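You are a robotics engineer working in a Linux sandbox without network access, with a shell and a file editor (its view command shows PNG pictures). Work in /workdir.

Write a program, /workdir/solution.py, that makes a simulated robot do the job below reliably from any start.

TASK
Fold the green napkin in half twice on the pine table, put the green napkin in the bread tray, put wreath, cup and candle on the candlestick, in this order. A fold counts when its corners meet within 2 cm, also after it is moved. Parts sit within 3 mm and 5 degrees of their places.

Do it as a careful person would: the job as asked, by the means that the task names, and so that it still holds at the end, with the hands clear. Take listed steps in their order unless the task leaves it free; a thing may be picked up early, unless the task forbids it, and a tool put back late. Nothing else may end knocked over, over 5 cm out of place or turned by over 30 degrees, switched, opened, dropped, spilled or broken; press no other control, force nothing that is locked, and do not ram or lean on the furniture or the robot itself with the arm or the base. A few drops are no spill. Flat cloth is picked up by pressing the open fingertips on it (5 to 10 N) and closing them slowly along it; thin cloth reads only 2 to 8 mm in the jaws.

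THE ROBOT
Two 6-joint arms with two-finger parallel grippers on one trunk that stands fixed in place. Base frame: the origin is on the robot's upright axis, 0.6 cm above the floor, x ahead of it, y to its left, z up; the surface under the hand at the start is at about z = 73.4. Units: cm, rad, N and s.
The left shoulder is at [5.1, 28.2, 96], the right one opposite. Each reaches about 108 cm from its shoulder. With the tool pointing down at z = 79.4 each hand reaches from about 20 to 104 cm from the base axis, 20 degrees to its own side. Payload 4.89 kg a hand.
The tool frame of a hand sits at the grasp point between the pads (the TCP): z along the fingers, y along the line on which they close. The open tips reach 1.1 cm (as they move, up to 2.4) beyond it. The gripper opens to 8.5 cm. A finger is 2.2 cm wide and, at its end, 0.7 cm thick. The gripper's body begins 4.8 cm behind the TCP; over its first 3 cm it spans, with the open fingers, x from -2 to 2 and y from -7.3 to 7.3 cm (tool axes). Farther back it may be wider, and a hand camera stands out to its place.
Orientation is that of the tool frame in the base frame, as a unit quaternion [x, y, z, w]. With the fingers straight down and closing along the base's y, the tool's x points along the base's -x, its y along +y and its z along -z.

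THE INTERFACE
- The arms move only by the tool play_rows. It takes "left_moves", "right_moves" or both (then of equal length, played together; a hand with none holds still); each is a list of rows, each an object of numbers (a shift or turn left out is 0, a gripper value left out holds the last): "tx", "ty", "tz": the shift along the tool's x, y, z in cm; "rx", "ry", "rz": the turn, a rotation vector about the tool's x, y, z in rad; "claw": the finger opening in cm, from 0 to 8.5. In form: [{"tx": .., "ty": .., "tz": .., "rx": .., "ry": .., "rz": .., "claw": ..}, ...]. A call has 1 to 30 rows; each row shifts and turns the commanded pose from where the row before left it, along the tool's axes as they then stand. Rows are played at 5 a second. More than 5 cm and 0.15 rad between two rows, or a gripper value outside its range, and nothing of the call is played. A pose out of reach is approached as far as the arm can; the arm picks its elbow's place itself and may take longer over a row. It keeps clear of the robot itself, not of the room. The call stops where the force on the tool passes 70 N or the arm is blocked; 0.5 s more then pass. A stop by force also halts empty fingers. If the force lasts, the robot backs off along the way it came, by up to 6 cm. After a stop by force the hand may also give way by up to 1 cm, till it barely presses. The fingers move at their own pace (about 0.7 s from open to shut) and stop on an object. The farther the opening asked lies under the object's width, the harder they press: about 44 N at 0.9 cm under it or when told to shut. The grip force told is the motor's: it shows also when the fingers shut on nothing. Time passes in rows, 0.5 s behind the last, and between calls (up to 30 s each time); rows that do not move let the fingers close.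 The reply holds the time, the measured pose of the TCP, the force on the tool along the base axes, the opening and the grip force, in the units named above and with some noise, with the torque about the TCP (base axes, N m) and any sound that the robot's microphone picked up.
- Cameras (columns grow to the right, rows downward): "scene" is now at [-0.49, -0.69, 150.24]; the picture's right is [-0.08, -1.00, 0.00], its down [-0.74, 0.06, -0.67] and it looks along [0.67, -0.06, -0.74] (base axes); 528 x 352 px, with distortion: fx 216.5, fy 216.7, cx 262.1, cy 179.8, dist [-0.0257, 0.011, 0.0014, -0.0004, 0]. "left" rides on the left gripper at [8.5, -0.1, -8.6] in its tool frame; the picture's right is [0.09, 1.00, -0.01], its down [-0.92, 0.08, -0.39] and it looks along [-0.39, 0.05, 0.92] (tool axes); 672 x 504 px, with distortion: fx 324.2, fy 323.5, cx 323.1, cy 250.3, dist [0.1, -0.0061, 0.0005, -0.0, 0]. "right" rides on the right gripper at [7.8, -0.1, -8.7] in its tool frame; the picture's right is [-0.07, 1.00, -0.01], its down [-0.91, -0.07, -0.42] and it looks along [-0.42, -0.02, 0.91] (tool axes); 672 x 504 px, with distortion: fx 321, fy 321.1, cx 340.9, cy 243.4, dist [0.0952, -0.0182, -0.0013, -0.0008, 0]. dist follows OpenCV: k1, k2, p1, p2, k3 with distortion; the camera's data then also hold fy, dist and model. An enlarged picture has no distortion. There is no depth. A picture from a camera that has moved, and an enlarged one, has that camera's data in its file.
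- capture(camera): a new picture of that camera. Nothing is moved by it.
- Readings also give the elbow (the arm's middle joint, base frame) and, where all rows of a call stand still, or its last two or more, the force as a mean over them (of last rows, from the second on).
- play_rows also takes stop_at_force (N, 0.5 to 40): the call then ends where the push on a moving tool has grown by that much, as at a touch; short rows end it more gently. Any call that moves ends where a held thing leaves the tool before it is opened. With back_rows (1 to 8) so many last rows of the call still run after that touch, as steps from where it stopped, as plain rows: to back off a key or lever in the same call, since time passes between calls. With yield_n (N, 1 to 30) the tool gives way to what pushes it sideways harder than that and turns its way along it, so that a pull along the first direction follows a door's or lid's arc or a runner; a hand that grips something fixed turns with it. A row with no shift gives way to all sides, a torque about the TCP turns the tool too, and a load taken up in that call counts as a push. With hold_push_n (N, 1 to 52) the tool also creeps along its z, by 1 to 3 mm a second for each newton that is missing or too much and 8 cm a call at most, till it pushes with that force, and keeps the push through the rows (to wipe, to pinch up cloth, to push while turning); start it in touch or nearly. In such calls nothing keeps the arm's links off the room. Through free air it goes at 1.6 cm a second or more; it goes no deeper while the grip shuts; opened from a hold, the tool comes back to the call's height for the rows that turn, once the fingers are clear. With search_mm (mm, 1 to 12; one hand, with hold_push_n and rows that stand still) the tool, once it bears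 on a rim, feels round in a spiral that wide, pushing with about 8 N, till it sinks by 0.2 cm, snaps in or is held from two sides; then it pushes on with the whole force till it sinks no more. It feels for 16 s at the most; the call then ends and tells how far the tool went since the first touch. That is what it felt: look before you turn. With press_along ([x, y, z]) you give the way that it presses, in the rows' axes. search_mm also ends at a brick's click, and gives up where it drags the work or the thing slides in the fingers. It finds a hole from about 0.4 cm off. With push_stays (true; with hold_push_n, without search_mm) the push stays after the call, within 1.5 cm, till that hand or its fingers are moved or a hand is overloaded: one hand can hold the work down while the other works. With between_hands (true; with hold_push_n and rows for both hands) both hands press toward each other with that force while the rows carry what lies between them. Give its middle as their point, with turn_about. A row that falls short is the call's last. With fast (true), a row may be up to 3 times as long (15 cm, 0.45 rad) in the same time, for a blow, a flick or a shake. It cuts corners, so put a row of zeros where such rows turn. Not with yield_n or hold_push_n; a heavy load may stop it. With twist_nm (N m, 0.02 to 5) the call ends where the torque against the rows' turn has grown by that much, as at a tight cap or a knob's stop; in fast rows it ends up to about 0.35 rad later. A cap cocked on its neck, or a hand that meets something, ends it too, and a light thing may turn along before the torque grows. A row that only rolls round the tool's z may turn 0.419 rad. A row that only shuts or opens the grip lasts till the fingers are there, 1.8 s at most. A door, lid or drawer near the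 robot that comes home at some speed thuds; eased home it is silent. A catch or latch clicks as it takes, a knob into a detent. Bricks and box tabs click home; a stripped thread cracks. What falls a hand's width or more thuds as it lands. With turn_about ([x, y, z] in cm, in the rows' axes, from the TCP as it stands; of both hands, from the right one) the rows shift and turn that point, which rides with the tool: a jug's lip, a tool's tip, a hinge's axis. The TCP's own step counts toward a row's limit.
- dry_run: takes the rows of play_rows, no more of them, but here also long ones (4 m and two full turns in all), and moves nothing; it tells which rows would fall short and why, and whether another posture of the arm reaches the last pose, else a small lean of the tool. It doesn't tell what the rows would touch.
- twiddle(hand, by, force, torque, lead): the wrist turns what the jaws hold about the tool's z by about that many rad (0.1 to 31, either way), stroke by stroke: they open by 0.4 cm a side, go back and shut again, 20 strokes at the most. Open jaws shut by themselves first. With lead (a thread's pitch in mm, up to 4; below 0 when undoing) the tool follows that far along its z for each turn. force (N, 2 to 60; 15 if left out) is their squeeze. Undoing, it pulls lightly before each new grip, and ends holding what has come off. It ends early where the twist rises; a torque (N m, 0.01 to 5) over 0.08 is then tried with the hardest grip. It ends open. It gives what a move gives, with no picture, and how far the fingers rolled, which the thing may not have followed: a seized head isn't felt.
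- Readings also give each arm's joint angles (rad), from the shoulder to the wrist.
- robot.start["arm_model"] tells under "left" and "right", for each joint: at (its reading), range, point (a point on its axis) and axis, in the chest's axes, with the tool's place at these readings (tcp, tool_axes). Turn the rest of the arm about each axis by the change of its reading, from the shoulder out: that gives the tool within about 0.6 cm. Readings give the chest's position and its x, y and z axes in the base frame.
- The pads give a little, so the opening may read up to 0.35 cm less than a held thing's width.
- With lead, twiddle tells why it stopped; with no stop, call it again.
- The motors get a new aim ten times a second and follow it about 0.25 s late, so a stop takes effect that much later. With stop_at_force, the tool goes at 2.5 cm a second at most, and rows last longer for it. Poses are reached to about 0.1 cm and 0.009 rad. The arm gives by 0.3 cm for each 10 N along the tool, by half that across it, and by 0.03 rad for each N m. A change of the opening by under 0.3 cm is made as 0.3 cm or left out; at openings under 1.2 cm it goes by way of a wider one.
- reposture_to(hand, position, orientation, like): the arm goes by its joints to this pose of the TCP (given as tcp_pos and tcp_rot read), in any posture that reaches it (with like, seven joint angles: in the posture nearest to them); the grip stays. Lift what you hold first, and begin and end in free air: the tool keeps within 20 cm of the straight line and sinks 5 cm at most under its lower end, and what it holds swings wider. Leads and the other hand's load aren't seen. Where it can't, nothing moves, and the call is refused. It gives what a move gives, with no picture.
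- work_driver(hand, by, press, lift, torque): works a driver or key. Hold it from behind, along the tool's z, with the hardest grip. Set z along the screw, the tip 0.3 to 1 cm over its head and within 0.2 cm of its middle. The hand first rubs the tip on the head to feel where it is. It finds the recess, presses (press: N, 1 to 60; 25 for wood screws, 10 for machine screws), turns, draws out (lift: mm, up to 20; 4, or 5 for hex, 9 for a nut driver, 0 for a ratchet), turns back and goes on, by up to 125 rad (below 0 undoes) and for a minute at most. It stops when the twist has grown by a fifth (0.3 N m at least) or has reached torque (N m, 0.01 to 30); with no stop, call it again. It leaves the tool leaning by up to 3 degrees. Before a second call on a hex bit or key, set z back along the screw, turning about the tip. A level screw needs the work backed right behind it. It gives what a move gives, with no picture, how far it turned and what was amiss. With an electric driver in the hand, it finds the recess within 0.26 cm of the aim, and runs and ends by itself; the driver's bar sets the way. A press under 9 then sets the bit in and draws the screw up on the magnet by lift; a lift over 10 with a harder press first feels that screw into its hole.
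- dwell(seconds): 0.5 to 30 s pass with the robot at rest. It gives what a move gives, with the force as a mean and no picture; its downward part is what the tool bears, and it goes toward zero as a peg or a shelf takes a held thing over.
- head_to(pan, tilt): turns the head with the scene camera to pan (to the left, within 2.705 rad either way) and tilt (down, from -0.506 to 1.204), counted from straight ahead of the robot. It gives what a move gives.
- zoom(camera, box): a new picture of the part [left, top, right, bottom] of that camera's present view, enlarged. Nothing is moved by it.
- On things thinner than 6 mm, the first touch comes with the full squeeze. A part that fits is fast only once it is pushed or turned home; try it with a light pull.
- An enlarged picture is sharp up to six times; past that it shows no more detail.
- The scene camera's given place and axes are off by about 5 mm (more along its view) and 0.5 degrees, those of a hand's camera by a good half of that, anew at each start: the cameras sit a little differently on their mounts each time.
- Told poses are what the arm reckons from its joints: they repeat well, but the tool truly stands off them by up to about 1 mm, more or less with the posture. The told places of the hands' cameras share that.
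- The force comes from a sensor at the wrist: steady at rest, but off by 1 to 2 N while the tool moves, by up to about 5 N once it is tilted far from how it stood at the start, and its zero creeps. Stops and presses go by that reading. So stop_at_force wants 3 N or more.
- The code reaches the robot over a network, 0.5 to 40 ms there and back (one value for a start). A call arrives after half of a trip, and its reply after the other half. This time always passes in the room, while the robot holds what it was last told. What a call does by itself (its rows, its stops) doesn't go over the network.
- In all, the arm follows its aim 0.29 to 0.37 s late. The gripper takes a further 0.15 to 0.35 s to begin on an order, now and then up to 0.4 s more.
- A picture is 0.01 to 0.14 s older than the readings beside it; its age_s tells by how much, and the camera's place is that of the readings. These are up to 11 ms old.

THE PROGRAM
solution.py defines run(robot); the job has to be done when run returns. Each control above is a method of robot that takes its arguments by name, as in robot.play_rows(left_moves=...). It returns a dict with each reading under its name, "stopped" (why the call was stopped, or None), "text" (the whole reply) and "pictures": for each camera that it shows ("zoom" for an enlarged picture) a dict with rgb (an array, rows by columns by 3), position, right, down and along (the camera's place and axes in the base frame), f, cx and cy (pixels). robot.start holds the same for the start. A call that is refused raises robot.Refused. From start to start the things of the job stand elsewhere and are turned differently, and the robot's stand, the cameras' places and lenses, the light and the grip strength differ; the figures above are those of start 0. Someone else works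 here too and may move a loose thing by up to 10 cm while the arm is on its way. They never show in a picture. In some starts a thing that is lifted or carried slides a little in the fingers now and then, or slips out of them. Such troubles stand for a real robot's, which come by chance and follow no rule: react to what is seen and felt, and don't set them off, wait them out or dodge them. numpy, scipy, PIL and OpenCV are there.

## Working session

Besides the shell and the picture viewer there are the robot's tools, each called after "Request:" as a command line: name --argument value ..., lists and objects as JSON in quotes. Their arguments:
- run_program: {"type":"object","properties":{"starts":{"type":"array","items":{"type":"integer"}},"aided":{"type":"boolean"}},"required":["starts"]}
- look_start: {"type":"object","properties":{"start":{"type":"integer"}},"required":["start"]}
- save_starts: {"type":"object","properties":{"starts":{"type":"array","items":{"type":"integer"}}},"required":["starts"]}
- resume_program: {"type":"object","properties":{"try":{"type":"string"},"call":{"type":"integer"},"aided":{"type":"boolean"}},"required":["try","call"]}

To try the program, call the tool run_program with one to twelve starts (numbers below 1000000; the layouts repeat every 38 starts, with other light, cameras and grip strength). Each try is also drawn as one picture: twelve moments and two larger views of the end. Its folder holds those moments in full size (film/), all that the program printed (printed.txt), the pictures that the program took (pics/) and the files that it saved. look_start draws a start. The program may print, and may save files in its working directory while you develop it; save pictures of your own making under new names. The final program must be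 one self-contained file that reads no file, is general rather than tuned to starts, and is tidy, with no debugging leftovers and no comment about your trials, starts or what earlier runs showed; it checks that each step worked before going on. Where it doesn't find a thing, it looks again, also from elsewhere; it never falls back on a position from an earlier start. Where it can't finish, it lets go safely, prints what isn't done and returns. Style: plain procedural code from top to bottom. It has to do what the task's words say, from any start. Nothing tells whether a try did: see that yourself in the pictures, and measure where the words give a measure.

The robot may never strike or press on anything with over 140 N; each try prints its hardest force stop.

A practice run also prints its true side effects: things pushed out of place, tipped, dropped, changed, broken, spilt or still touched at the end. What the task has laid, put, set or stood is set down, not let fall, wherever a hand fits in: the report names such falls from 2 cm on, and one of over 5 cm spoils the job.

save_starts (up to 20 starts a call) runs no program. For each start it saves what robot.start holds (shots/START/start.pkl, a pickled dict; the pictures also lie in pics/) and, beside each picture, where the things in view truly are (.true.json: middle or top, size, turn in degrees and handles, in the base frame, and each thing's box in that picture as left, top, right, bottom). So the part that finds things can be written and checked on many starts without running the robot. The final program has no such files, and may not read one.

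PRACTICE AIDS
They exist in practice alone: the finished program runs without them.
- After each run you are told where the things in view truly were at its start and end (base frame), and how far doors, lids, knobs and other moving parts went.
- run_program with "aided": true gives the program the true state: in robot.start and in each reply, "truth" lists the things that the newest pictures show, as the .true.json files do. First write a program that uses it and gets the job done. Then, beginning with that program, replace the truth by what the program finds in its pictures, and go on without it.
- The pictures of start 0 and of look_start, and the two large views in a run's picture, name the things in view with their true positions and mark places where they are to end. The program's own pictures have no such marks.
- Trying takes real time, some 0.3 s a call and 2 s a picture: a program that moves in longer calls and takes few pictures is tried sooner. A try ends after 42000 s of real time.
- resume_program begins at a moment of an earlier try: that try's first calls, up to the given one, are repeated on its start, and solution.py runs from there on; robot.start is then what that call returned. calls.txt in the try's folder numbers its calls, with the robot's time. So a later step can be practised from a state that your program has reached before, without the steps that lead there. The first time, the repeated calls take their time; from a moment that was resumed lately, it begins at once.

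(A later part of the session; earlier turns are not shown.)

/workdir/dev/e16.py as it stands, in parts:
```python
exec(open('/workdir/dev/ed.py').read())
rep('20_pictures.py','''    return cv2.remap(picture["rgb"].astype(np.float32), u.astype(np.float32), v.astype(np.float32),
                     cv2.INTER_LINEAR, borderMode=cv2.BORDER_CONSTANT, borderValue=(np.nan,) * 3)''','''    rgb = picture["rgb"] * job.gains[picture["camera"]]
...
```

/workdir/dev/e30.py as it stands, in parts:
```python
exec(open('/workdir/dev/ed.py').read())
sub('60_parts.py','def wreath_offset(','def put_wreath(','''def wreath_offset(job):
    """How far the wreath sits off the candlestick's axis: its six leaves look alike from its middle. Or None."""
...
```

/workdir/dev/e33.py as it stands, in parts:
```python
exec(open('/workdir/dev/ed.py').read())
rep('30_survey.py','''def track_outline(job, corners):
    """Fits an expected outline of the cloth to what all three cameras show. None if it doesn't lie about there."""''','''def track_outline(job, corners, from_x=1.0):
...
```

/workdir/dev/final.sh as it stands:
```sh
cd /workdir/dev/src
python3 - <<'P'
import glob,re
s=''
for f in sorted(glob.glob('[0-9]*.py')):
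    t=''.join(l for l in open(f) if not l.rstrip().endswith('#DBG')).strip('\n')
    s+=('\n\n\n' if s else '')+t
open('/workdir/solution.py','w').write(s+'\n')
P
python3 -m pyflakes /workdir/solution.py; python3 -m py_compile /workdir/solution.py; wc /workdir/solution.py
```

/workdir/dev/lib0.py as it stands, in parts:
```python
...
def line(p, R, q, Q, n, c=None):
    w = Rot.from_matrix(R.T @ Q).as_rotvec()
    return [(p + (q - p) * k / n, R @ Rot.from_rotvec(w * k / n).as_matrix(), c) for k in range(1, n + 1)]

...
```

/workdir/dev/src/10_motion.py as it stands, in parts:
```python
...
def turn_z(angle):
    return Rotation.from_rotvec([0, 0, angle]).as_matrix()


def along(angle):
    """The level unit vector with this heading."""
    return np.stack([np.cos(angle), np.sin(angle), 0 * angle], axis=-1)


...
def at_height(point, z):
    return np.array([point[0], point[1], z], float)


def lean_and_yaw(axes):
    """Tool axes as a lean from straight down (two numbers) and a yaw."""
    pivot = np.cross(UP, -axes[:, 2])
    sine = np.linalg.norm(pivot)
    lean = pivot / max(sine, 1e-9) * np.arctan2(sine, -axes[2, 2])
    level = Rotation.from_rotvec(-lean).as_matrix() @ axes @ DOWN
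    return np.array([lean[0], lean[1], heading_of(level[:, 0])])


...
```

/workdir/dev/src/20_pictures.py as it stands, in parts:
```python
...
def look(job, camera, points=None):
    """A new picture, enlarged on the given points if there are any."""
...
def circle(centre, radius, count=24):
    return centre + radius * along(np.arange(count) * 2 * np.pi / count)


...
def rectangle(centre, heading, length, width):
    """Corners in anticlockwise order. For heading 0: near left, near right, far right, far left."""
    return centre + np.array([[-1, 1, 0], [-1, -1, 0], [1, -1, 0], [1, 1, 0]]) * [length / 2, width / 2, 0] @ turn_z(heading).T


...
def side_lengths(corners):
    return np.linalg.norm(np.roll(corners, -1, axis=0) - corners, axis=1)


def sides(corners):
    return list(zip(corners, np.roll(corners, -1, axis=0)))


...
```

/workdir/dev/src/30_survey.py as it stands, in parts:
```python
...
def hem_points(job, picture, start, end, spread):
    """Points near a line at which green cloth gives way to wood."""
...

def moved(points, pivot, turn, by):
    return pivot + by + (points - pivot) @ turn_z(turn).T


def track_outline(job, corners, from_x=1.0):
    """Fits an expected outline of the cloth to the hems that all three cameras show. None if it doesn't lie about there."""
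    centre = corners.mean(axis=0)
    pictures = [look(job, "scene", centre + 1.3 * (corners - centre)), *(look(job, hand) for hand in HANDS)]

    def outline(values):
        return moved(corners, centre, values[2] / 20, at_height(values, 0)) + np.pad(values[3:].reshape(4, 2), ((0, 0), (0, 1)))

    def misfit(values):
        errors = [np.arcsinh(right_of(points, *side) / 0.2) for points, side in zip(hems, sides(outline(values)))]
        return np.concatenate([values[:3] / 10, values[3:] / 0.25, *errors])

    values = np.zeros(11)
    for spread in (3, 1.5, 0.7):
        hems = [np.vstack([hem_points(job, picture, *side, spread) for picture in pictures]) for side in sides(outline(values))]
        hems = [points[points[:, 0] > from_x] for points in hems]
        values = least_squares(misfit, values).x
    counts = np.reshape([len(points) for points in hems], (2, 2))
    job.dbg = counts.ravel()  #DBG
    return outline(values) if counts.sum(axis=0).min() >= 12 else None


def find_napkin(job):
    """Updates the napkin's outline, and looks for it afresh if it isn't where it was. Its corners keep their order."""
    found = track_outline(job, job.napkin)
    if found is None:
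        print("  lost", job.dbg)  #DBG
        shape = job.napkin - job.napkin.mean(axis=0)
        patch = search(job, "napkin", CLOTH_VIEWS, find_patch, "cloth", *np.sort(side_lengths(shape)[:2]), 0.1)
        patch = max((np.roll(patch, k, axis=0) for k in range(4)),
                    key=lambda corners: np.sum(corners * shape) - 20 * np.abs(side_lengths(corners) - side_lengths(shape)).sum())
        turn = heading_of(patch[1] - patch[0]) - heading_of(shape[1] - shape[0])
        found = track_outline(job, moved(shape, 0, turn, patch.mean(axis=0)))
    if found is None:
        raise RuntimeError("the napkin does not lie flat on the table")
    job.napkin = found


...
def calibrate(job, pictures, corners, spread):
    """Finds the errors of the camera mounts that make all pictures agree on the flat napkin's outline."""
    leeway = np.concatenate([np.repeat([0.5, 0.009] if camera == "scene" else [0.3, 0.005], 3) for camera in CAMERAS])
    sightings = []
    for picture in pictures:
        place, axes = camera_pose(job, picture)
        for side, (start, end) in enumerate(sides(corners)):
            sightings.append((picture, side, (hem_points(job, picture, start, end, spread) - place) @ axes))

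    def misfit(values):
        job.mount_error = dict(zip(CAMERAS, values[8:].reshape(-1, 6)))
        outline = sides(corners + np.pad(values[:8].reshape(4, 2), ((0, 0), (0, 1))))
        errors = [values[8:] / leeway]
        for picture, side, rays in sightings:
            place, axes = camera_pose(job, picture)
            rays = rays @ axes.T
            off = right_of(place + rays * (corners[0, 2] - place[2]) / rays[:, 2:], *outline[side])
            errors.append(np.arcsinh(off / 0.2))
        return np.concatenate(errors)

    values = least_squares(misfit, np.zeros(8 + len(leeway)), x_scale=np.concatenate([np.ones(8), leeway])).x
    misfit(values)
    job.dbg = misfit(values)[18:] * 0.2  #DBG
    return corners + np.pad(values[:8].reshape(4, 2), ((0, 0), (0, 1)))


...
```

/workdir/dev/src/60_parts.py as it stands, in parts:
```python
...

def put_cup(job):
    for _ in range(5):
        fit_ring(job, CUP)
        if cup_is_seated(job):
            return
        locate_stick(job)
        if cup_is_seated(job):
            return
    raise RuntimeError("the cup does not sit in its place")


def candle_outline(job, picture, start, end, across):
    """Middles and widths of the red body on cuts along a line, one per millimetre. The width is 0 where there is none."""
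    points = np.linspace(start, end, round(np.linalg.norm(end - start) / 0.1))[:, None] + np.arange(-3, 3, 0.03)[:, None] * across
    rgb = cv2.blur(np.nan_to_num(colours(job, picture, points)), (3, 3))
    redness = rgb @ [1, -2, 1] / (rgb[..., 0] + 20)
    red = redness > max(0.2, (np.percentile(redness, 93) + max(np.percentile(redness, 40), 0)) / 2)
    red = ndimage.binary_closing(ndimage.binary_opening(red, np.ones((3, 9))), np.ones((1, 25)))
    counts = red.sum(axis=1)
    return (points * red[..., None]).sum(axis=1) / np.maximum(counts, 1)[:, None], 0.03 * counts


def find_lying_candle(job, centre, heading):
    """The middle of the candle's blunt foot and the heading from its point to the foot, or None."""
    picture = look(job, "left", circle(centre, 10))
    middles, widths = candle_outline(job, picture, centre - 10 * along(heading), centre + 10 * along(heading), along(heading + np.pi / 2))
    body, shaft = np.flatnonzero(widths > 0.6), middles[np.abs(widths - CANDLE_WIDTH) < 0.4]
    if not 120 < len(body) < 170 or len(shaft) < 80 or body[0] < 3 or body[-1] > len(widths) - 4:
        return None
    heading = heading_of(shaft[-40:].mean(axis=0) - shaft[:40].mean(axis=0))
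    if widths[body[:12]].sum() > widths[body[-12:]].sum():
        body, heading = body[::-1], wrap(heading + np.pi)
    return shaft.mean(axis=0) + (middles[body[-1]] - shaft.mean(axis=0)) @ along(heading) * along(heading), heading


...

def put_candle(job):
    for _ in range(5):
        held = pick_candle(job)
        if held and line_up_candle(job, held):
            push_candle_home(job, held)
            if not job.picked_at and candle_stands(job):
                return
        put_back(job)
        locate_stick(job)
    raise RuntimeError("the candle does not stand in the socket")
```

```bash
cd /workdir/dev && python3 - <<'E'
def rep(f,a,b):
    s=open('src/'+f).read(); assert s.count(a)==1,(f,a,s.count(a)); open('src/'+f,'w').write(s.replace(a,b))
rep('20_pictures.py','''    return centre + np.array([[-1, 1, 0], [-1, -1, 0], [1, -1, 0], [1, 1, 0]]) * [length / 2, width / 2, 0] @ turn_z(heading).T
''','''    signs = np.array([[-1, 1, 0], [-1, -1, 0], [1, -1, 0], [1, 1, 0]])
    return centre + signs * [length / 2, width / 2, 0] @ turn_z(heading).T
''')
rep('30_survey.py','''        return moved(corners, centre, values[2] / 20, at_height(values, 0)) + np.pad(values[3:].reshape(4, 2), ((0, 0), (0, 1)))
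''','''        return warped(moved(corners, centre, values[2] / 20, at_height(values, 0)), values[3:])
''')
rep('30_survey.py','''        hems = [np.vstack([hem_points(job, picture, *side, spread) for picture in pictures]) for side in sides(outline(values))]
''','''        hems = [np.vstack([hem_points(job, picture, *side, spread) for picture in pictures])
                for side in sides(outline(values))]
''')
rep('30_survey.py','''        patch = max((np.roll(patch, k, axis=0) for k in range(4)),
                    key=lambda corners: np.sum(corners * shape) - 20 * np.abs(side_lengths(corners) - side_lengths(shape)).sum())
''','''        patch = max((np.roll(patch, k, axis=0) for k in range(4)),
                    key=lambda box: np.sum(box * shape) - 20 * np.abs(side_lengths(box) - side_lengths(shape)).sum())
''')
rep('30_survey.py','''        outline = sides(corners + np.pad(values[:8].reshape(4, 2), ((0, 0), (0, 1))))
''','''        outline = sides(warped(corners, values[:8]))
''')
rep('30_survey.py','''    return corners + np.pad(values[:8].reshape(4, 2), ((0, 0), (0, 1)))
''','''    return warped(corners, values[:8])
''')
rep('30_survey.py','''def moved(points, pivot, turn, by):
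    return pivot + by + (points - pivot) @ turn_z(turn).T
''','''def warped(corners, shifts):
    """An outline with each corner shifted on the table by its own two numbers."""
    return corners + np.pad(shifts.reshape(4, 2), ((0, 0), (0, 1)))
''')
rep('10_motion.py','''def lean_and_yaw(axes):''','''def moved(points, pivot, turn, by):
    return pivot + by + (points - pivot) @ turn_z(turn).T


def lean_and_yaw(axes):''')
rep('60_parts.py','''    points = np.linspace(start, end, round(np.linalg.norm(end - start) / 0.1))[:, None] + np.arange(-3, 3, 0.03)[:, None] * across
''','''    line = np.linspace(start, end, round(np.linalg.norm(end - start) / 0.1))
    points = line[:, None] + np.arange(-3, 3, 0.03)[:, None] * across
''')
rep('60_parts.py','''    picture = look(job, "left", circle(centre, 10))
    middles, widths = candle_outline(job, picture, centre - 10 * along(heading), centre + 10 * along(heading), along(heading + np.pi / 2))
''','''    picture, half = look(job, "left", circle(centre, 10)), 10 * along(heading)
    middles, widths = candle_outline(job, picture, centre - half, centre + half, along(heading + np.pi / 2))
''')
rep('60_parts.py','''def put_cup(job):
    for _ in range(5):''','''def put_cup(job):
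    for _ in range(8):''')
rep('60_parts.py','''def put_candle(job):
    for _ in range(5):''','''def put_candle(job):
    for _ in range(8):''')
E
sh final.sh; python3 lint.py; cp /workdir/solution.py final_045.py
```

```text
 1332  7852 61868 /workdir/solution.py
unused top {'run'}
python3.13: No module named pyflakes
```

Request:
run_program --starts '[1900,1901,1902,1903,1904,1905,1906,1907,1908,1909,1910,1911]'

```text
start 1900: the program ran to its end; ended at 288 s after 306 calls; force stops 0; side effects: none; picture: runs/045_start1900/film.png
truly, at the start (base frame, cm): green napkin middle [70.9, -5.0, 73.5], its own corners [[51.1, 15.1, 73.5], [50.8, -24.9, 73.5], [90.8, -25.2, 73.5], [91.1, 14.8, 73.5]], 100% lying open; pine table top [77.3, -55.2, 73.4], turned 177.0 degrees; bread tray top [60.7, -39.4, 74.1], turned -92.0 degrees; brass candlestick middle [91.0, 24.1, 78.3], turned -118.0 degrees; leaf wreath middle [70.6, 32.0, 74.2], turned -85.0 degrees; drip cup middle [74.2, 22.1, 74.2], turned -80.0 degrees; red candle middle [57.7, 27.0, 74.9], turned 93.0 degrees; bread tray middle [60.7, -39.4, 74.8], turned -92.0 degrees; candle rest middle [57.6, 27.4, 74.0], turned -82.0 degrees
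truly, at the end (base frame, cm): green napkin middle [59.7, -39.3, 74.9], its own corners [[52.5, -30.5, 75.7], [52.7, -30.2, 75.7], [52.1, -29.8, 75.7], [52.3, -30.3, 75.9]], 24% lying open; pine table top [77.3, -55.2, 73.4], turned 177.0 degrees; bread tray top [60.7, -39.4, 74.1], turned -92.0 degrees; brass candlestick middle [91.0, 24.1, 78.3], turned -118.0 degrees; leaf wreath middle [91.1, 24.0, 75.2], turned -85.0 degrees; drip cup middle [90.9, 24.0, 81.5], turned -81.0 degrees; red candle middle [91.0, 24.1, 87.9], turned -51.0 degrees
truly, parts that move: door lever turns from 0 (shut) to 40 (open) degrees: -0 at the start, -0 to -0 on the way, -0 at the end

start 1901: the program ran to its end; ended at 296 s after 313 calls; force stops 0; side effects: none; picture: runs/045_start1901/film.png
truly, at the start (base frame, cm): green napkin middle [61.0, -8.6, 73.7], its own corners [[42.1, 12.4, 73.7], [39.9, -27.5, 73.7], [79.9, -29.7, 73.7], [82.1, 10.2, 73.7]], 100% lying open; pine table top [70.7, -58.0, 73.7], turned -179.0 degrees; bread tray top [61.1, -45.1, 74.3], turned -93.0 degrees; brass candlestick middle [86.4, 24.8, 78.4], turned 29.0 degrees; leaf wreath middle [55.1, 27.6, 74.5], turned 87.0 degrees; drip cup middle [59.6, 18.5, 74.5], turned -94.0 degrees; red candle middle [43.2, 25.6, 75.0], turned -42.0 degrees; candle rest middle [42.6, 25.4, 74.2], turned -63.0 degrees; bread tray middle [61.1, -45.1, 74.9], turned -93.0 degrees
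truly, at the end (base frame, cm): green napkin middle [60.8, -44.4, 74.8], its own corners [[52.9, -35.5, 75.0], [52.9, -34.8, 74.4], [52.5, -34.9, 74.4], [52.9, -35.4, 75.2]], 25% lying open; pine table top [70.7, -58.0, 73.7], turned -179.0 degrees; bread tray top [61.1, -45.1, 74.3], turned -93.0 degrees; brass candlestick middle [86.4, 24.8, 78.4], turned 29.0 degrees; leaf wreath middle [86.4, 24.7, 75.4], turned 86.0 degrees; drip cup middle [86.4, 24.8, 81.5], turned -94.0 degrees; red candle middle [86.5, 24.7, 87.7], turned -44.0 degrees
truly, parts that move: door lever turns from 0 (shut) to 40 (open) degrees: -0 at the start, -0 to -0 on the way, -0 at the end

start 1902: the program ran to its end; ended at 379 s after 315 calls; force stops 0; side effects: none; picture: runs/045_start1902/film.png
truly, at the start (base frame, cm): green napkin middle [56.6, -6.2, 74.6], its own corners [[37.3, 14.5, 74.6], [35.9, -25.5, 74.6], [75.9, -26.9, 74.6], [77.3, 13.1, 74.6]], 100% lying open; pine table top [68.8, -56.2, 74.6], turned 180.0 degrees; bread tray top [60.9, -41.1, 75.2], turned -98.0 degrees; brass candlestick middle [78.9, 25.1, 79.4], turned 0.0 degrees; leaf wreath middle [50.9, 29.5, 75.3], turned 59.0 degrees; drip cup middle [65.1, 21.8, 75.3], turned -69.0 degrees; red candle middle [40.9, 24.0, 76.0], turned 95.0 degrees; candle rest middle [40.9, 24.4, 75.1], turned -85.0 degrees; bread tray middle [60.9, -41.1, 75.9], turned -98.0 degrees
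truly, at the end (base frame, cm): green napkin middle [60.5, -42.6, 75.7], its own corners [[53.9, -32.5, 76.3], [53.6, -33.4, 76.1], [53.0, -33.0, 75.6], [53.4, -32.6, 76.5]], 24% lying open; pine table top [68.8, -56.2, 74.6], turned 180.0 degrees; bread tray top [61.4, -42.9, 75.2], turned -98.0 degrees; brass candlestick middle [78.9, 25.1, 79.4], turned 0.0 degrees; leaf wreath middle [78.9, 25.0, 76.3], turned 59.0 degrees; drip cup middle [79.0, 25.1, 82.5], turned -68.0 degrees; red candle middle [78.9, 25.1, 88.8], turned -51.0 degrees
truly, parts that move: door lever turns from 0 (shut) to 40 (open) degrees: -0 at the start, -0 to -0 on the way, -0 at the end

start 1903: the program ran to its end; ended at 323 s after 331 calls; force stops 0; side effects: none; picture: runs/045_start1903/film.png
truly, at the start (base frame, cm): green napkin middle [63.4, -2.4, 73.5], its own corners [[45.8, 19.7, 73.5], [41.2, -20.0, 73.5], [81.0, -24.6, 73.5], [85.5, 15.2, 73.5]], 100% lying open; pine table top [67.5, -54.2, 73.5], turned 173.0 degrees; bread tray top [57.4, -39.8, 74.1], turned -91.0 degrees; brass candlestick middle [83.8, 23.2, 78.4], turned 4.0 degrees; leaf wreath middle [59.1, 29.4, 74.3], turned -88.0 degrees; drip cup middle [71.7, 23.6, 74.3], turned -130.0 degrees; red candle middle [49.2, 32.6, 74.9], turned 88.0 degrees; candle rest middle [49.2, 32.9, 74.0], turned -92.0 degrees; bread tray middle [57.4, -39.8, 74.8], turned -91.0 degrees
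truly, at the end (base frame, cm): green napkin middle [56.4, -39.2, 74.8], its own corners [[48.9, -30.4, 76.1], [48.7, -30.2, 75.6], [48.3, -29.8, 74.6], [48.4, -30.8, 76.1]], 24% lying open; pine table top [67.5, -54.2, 73.5], turned 173.0 degrees; bread tray top [57.4, -39.8, 74.1], turned -91.0 degrees; brass candlestick middle [83.8, 23.2, 78.4], turned 4.0 degrees; leaf wreath middle [83.6, 23.1, 75.3], turned -85.0 degrees; drip cup middle [83.8, 23.2, 81.5], turned -136.0 degrees; red candle middle [83.6, 23.2, 88.0], turned -57.0 degrees

start 1904: the program ran to its end; ended at 422 s after 333 calls; force stops 0; side effects: none; picture: runs/045_start1904/film.png
truly, at the start (base frame, cm): green napkin middle [62.1, -0.1, 73.4], its own corners [[42.8, 20.6, 73.4], [41.4, -19.4, 73.4], [81.4, -20.8, 73.4], [82.8, 19.2, 73.4]], 100% lying open; pine table top [72.6, -49.7, 73.4], turned -178.0 degrees; bread tray top [61.0, -36.7, 74.0], turned -81.0 degrees; brass candlestick middle [83.7, 31.4, 78.3], turned 25.0 degrees; leaf wreath middle [59.7, 28.1, 74.2], turned 120.0 degrees; drip cup middle [70.2, 39.7, 74.2], turned -25.0 degrees; red candle middle [45.3, 30.3, 74.8], turned 101.0 degrees; candle rest middle [45.3, 30.7, 73.9], turned -79.0 degrees; bread tray middle [61.0, -36.7, 74.7], turned -81.0 degrees
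truly, at the end (base frame, cm): green napkin middle [60.7, -38.2, 74.6], its own corners [[51.3, -31.4, 76.2], [50.9, -31.3, 75.3], [50.3, -31.4, 75.3], [51.1, -31.4, 76.3]], 25% lying open; pine table top [72.6, -49.7, 73.4], turned -178.0 degrees; bread tray top [61.3, -38.8, 74.0], turned -81.0 degrees; brass candlestick middle [83.7, 31.3, 78.3], turned 24.0 degrees; leaf wreath middle [83.7, 31.2, 75.2], turned 119.0 degrees; drip cup middle [83.7, 31.3, 81.5], turned -25.0 degrees; red candle middle [83.6, 31.4, 88.0], turned -50.0 degrees
truly, parts that move: door lever turns from 0 (shut) to 40 (open) degrees: -0 at the start, -0 to -0 on the way, -0 at the end

start 1905: the program ran to its end; ended at 299 s after 307 calls; force stops 0; side effects: none; picture: runs/045_start1905/film.png
truly, at the start (base frame, cm): green napkin middle [53.4, 5.3, 74.1], its own corners [[33.2, 25.1, 74.1], [33.5, -14.9, 74.1], [73.5, -14.6, 74.1], [73.2, 25.4, 74.1]], 100% lying open; pine table top [69.6, -44.9, 74.0], turned -177.0 degrees; bread tray top [63.2, -34.2, 74.7], turned -88.0 degrees; brass candlestick middle [73.4, 36.5, 78.9], turned 168.0 degrees; leaf wreath middle [48.5, 41.3, 74.8], turned 44.0 degrees; drip cup middle [62.8, 29.7, 74.8], turned -91.0 degrees; red candle middle [39.3, 36.7, 75.3], turned -172.0 degrees; candle rest middle [38.7, 35.7, 74.6], turned -53.0 degrees
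truly, at the end (base frame, cm): green napkin middle [62.7, -34.1, 75.2], its own corners [[54.3, -25.7, 76.3], [54.3, -26.0, 75.7], [53.9, -25.6, 74.7], [54.7, -26.4, 76.1]], 24% lying open; pine table top [69.6, -44.9, 74.0], turned -177.0 degrees; bread tray top [63.2, -34.2, 74.7], turned -88.0 degrees; brass candlestick middle [73.4, 36.5, 78.9], turned 168.0 degrees; leaf wreath middle [73.4, 36.3, 75.8], turned 44.0 degrees; drip cup middle [73.4, 36.5, 81.9], turned -90.0 degrees; red candle middle [73.5, 36.5, 88.3], turned -59.0 degrees
truly, parts that move: door lever turns from 0 (shut) to 40 (open) degrees: -0 at the start, -0 to -0 on the way, -0 at the end

start 1906: the program ran to its end; ended at 326 s after 347 calls; force stops 0; side effects: none; picture: runs/045_start1906/film.png
truly, at the start (base frame, cm): green napkin middle [60.6, -7.3, 73.0], its own corners [[38.7, 10.6, 73.0], [42.6, -29.2, 73.0], [82.4, -25.3, 73.0], [78.5, 14.6, 73.0]], 100% lying open; pine table top [75.7, -55.2, 73.0], turned -176.0 degrees; bread tray top [57.3, -42.1, 73.6], turned -84.0 degrees; brass candlestick middle [73.0, 27.8, 78.0], turned -36.0 degrees; leaf wreath middle [53.9, 27.6, 73.8], turned -117.0 degrees; drip cup middle [52.2, 18.4, 73.8], turned 0.0 degrees; red candle middle [43.9, 23.0, 74.5], turned 23.0 degrees; candle rest middle [43.6, 23.8, 73.6], turned -67.0 degrees; bread tray middle [57.3, -42.1, 74.2], turned -84.0 degrees
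truly, at the end (base frame, cm): green napkin middle [56.1, -41.6, 74.2], its own corners [[47.9, -33.9, 75.1], [47.7, -33.9, 74.9], [47.2, -33.4, 75.2], [47.2, -34.0, 75.7]], 24% lying open; pine table top [75.7, -55.2, 73.0], turned -176.0 degrees; bread tray top [57.3, -42.1, 73.6], turned -84.0 degrees; brass candlestick middle [73.0, 27.8, 78.0], turned -36.0 degrees; leaf wreath middle [73.1, 27.8, 74.8], turned -117.0 degrees; drip cup middle [73.0, 27.8, 81.2], turned 2.0 degrees; red candle middle [73.0, 27.8, 87.8], turned -46.0 degrees

start 1907: the program ran to its end; ended at 454 s after 417 calls; force stops 0; side effects: none; picture: runs/045_start1907/film.png
truly, at the start (base frame, cm): green napkin middle [69.4, 1.2, 73.8], its own corners [[50.2, 21.9, 73.8], [48.6, -18.1, 73.8], [88.6, -19.6, 73.8], [90.1, 20.4, 73.8]], 100% lying open; pine table top [78.8, -48.8, 73.8], turned 177.0 degrees; bread tray top [64.5, -33.3, 74.3], turned -92.0 degrees; brass candlestick middle [87.5, 32.9, 78.6], turned 81.0 degrees; leaf wreath middle [70.1, 36.6, 74.5], turned -77.0 degrees; drip cup middle [65.9, 27.6, 74.5], turned -22.0 degrees; red candle middle [55.2, 32.1, 75.1], turned -169.0 degrees; candle rest middle [55.8, 31.6, 74.3], turned -26.0 degrees; bread tray middle [64.5, -33.3, 75.0], turned -92.0 degrees
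truly, at the end (base frame, cm): green napkin middle [63.1, -34.6, 75.0], its own corners [[55.3, -26.1, 76.0], [55.5, -26.1, 75.9], [55.0, -26.0, 76.1], [54.8, -26.2, 76.1]], 24% lying open; pine table top [78.8, -48.8, 73.8], turned 177.0 degrees; bread tray top [64.3, -35.0, 74.3], turned -92.0 degrees; brass candlestick middle [83.3, 37.1, 78.6], turned 79.0 degrees; leaf wreath middle [83.2, 37.0, 75.5], turned -74.0 degrees; drip cup middle [83.4, 37.1, 81.6], turned -22.0 degrees; red candle middle [83.3, 37.1, 88.0], turned -64.0 degrees
truly, parts that move: door lever turns from 0 (shut) to 40 (open) degrees: -0 at the start, -0 to -0 on the way, -0 at the end

start 1908: the program ran to its end; ended at 378 s after 371 calls; force stops 0; side effects: none; picture: runs/045_start1908/film.png
truly, at the start (base frame, cm): green napkin middle [60.2, -3.7, 73.1], its own corners [[40.8, 16.9, 73.1], [39.6, -23.1, 73.1], [79.6, -24.3, 73.1], [80.8, 15.7, 73.1]], 100% lying open; pine table top [63.8, -54.5, 73.1], turned 178.0 degrees; bread tray top [46.1, -41.5, 73.6], turned -92.0 degrees; brass candlestick middle [71.4, 28.1, 77.9], turned 180.0 degrees; leaf wreath middle [52.5, 34.1, 73.8], turned 159.0 degrees; drip cup middle [50.6, 20.5, 73.8], turned -99.0 degrees; red candle middle [36.8, 28.1, 74.5], turned 99.0 degrees; candle rest middle [36.7, 28.5, 73.6], turned -81.0 degrees; bread tray middle [46.1, -41.5, 74.2], turned -92.0 degrees
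truly, at the end (base frame, cm): green napkin middle [45.4, -41.1, 74.3], its own corners [[37.7, -33.0, 74.6], [37.3, -32.0, 74.8], [37.3, -31.8, 74.0], [37.4, -33.6, 74.7]], 24% lying open; pine table top [63.8, -54.5, 73.1], turned 178.0 degrees; bread tray top [46.1, -41.5, 73.6], turned -92.0 degrees; brass candlestick middle [71.4, 28.1, 77.9], turned 180.0 degrees; leaf wreath middle [71.4, 28.0, 74.8], turned 159.0 degrees; drip cup middle [71.5, 28.0, 81.0], turned -97.0 degrees; red candle middle [71.4, 28.1, 87.3], turned -54.0 degrees
truly, parts that move: door lever turns from 0 (shut) to 40 (open) degrees: -0 at the start, -0 to -0 on the way, -0 at the end

start 1909: the program ran to its end; ended at 308 s after 315 calls; force stops 0; side effects: none; picture: runs/045_start1909/film.png
truly, at the start (base frame, cm): green napkin middle [59.6, 4.9, 74.7], its own corners [[39.3, 24.5, 74.7], [40.0, -15.4, 74.7], [80.0, -14.7, 74.7], [79.3, 25.3, 74.7]], 100% lying open; pine table top [67.2, -43.9, 74.7], turned -179.0 degrees; bread tray top [50.0, -32.1, 75.3], turned -93.0 degrees; brass candlestick middle [76.0, 36.7, 79.6], turned -103.0 degrees; leaf wreath middle [57.9, 42.6, 75.5], turned -82.0 degrees; drip cup middle [57.1, 32.0, 75.5], turned 77.0 degrees; red candle middle [43.5, 38.2, 76.1], turned -163.0 degrees; candle rest middle [43.3, 38.6, 75.2], turned -73.0 degrees
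truly, at the end (base frame, cm): green napkin middle [49.1, -31.8, 75.8], its own corners [[41.5, -22.5, 76.9], [41.5, -23.2, 76.7], [41.3, -22.6, 76.7], [41.2, -22.4, 77.1]], 25% lying open; pine table top [67.2, -43.9, 74.7], turned -179.0 degrees; bread tray top [50.0, -32.1, 75.3], turned -93.0 degrees; brass candlestick middle [76.0, 36.7, 79.6], turned -103.0 degrees; leaf wreath middle [76.0, 36.8, 76.5], turned -82.0 degrees; drip cup middle [76.0, 36.7, 82.7], turned 77.0 degrees; red candle middle [75.9, 36.7, 89.2], turned -53.0 degrees; bread tray middle [50.0, -32.1, 75.9], turned -93.0 degrees
truly, parts that move: door lever turns from 0 (shut) to 40 (open) degrees: -0 at the start, -0 to -0 on the way, -0 at the end

start 1910: the program ran to its end; ended at 368 s after 352 calls; force stops 0; side effects: none; picture: runs/045_start1910/film.png
truly, at the start (base frame, cm): green napkin middle [63.7, 0.3, 74.1], its own corners [[43.5, 20.0, 74.1], [43.9, -19.9, 74.1], [83.9, -19.5, 74.1], [83.5, 20.5, 74.1]], 100% lying open; pine table top [71.1, -51.1, 74.1], turned -180.0 degrees; bread tray top [65.4, -37.8, 74.7], turned -85.0 degrees; brass candlestick middle [85.3, 33.8, 78.7], turned -99.0 degrees; leaf wreath middle [57.7, 35.7, 74.8], turned -79.0 degrees; drip cup middle [53.8, 23.9, 74.8], turned -99.0 degrees; red candle middle [45.7, 30.3, 75.3], turned 59.0 degrees; candle rest middle [45.9, 31.2, 74.6], turned -73.0 degrees; bread tray middle [65.4, -37.8, 75.3], turned -85.0 degrees
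truly, at the end (base frame, cm): green napkin middle [64.8, -36.7, 75.2], its own corners [[55.9, -29.6, 75.6], [55.7, -29.5, 75.7], [55.1, -29.7, 75.3], [55.0, -29.6, 76.0]], 24% lying open; pine table top [71.1, -51.1, 74.1], turned -180.0 degrees; bread tray top [65.4, -37.8, 74.7], turned -85.0 degrees; brass candlestick middle [85.3, 33.8, 78.7], turned -99.0 degrees; leaf wreath middle [85.4, 33.8, 75.7], turned -75.0 degrees; drip cup middle [85.4, 33.8, 81.7], turned -90.0 degrees; red candle middle [85.4, 33.8, 87.8], turned -56.0 degrees
truly, parts that move: door lever turns from 0 (shut) to 40 (open) degrees: -0 at the start, -0 to -0 on the way, -0 at the end

start 1911: the program ran to its end; ended at 467 s after 367 calls; force stops 0; side effects: none; picture: runs/045_start1911/film.png
truly, at the start (base frame, cm): green napkin middle [57.2, -4.5, 73.6], its own corners [[37.5, 15.8, 73.6], [36.9, -24.2, 73.6], [76.7, -24.8, 74.1], [77.5, 15.2, 73.6]], 100% lying open; pine table top [68.6, -53.3, 73.6], turned -177.0 degrees; bread tray top [65.1, -40.2, 74.2], turned -77.0 degrees; brass candlestick middle [70.5, 27.7, 78.4], turned 99.0 degrees; leaf wreath middle [47.0, 27.6, 74.4], turned -167.0 degrees; drip cup middle [60.9, 24.7, 74.4], turned -110.0 degrees; red candle middle [35.4, 27.8, 75.0], turned -164.0 degrees; candle rest middle [35.3, 28.1, 74.1], turned -74.0 degrees
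truly, at the end (base frame, cm): green napkin middle [64.1, -42.5, 74.7], its own corners [[54.9, -36.1, 75.0], [53.9, -35.8, 75.0], [54.9, -35.3, 74.3], [54.6, -35.8, 75.0]], 25% lying open; pine table top [68.6, -53.3, 73.6], turned -177.0 degrees; bread tray top [65.4, -42.9, 74.2], turned -77.0 degrees; brass candlestick middle [70.6, 27.7, 78.4], turned 99.0 degrees; leaf wreath middle [70.5, 27.6, 75.3], turned -167.0 degrees; drip cup middle [70.6, 27.7, 81.5], turned -109.0 degrees; red candle middle [70.6, 27.8, 87.9], turned -50.0 degrees
truly, parts that move: door lever turns from 0 (shut) to 40 (open) degrees: -0 at the start, -0 to -0 on the way, -0 at the end
```

```bash
cd /workdir/runs; ls 045_start1900; for d in 045_*; do echo $d $(wc -c < $d/printed.txt) $(head -c 300 $d/printed.txt); done; tail -5 045_start1907/calls.txt; du -sh /workdir/runs; df -h /workdir | tail -1
```

```text
calls.txt
film
film.png
pics
printed.txt
solution.py
045_start1900 0
045_start1901 0
045_start1902 0
045_start1903 0
045_start1904 0
045_start1905 0
045_start1906 0
045_start1907 0
045_start1908 0
045_start1909 0
045_start1910 0
045_start1911 0
413 451.3 s capture
414 451.4 s zoom
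415 451.4 s capture
416 451.4 s zoom
417 454.3 s play_rows
14G	/workdir/runs
/dev/vda        252G   16G   66G  19% /
```

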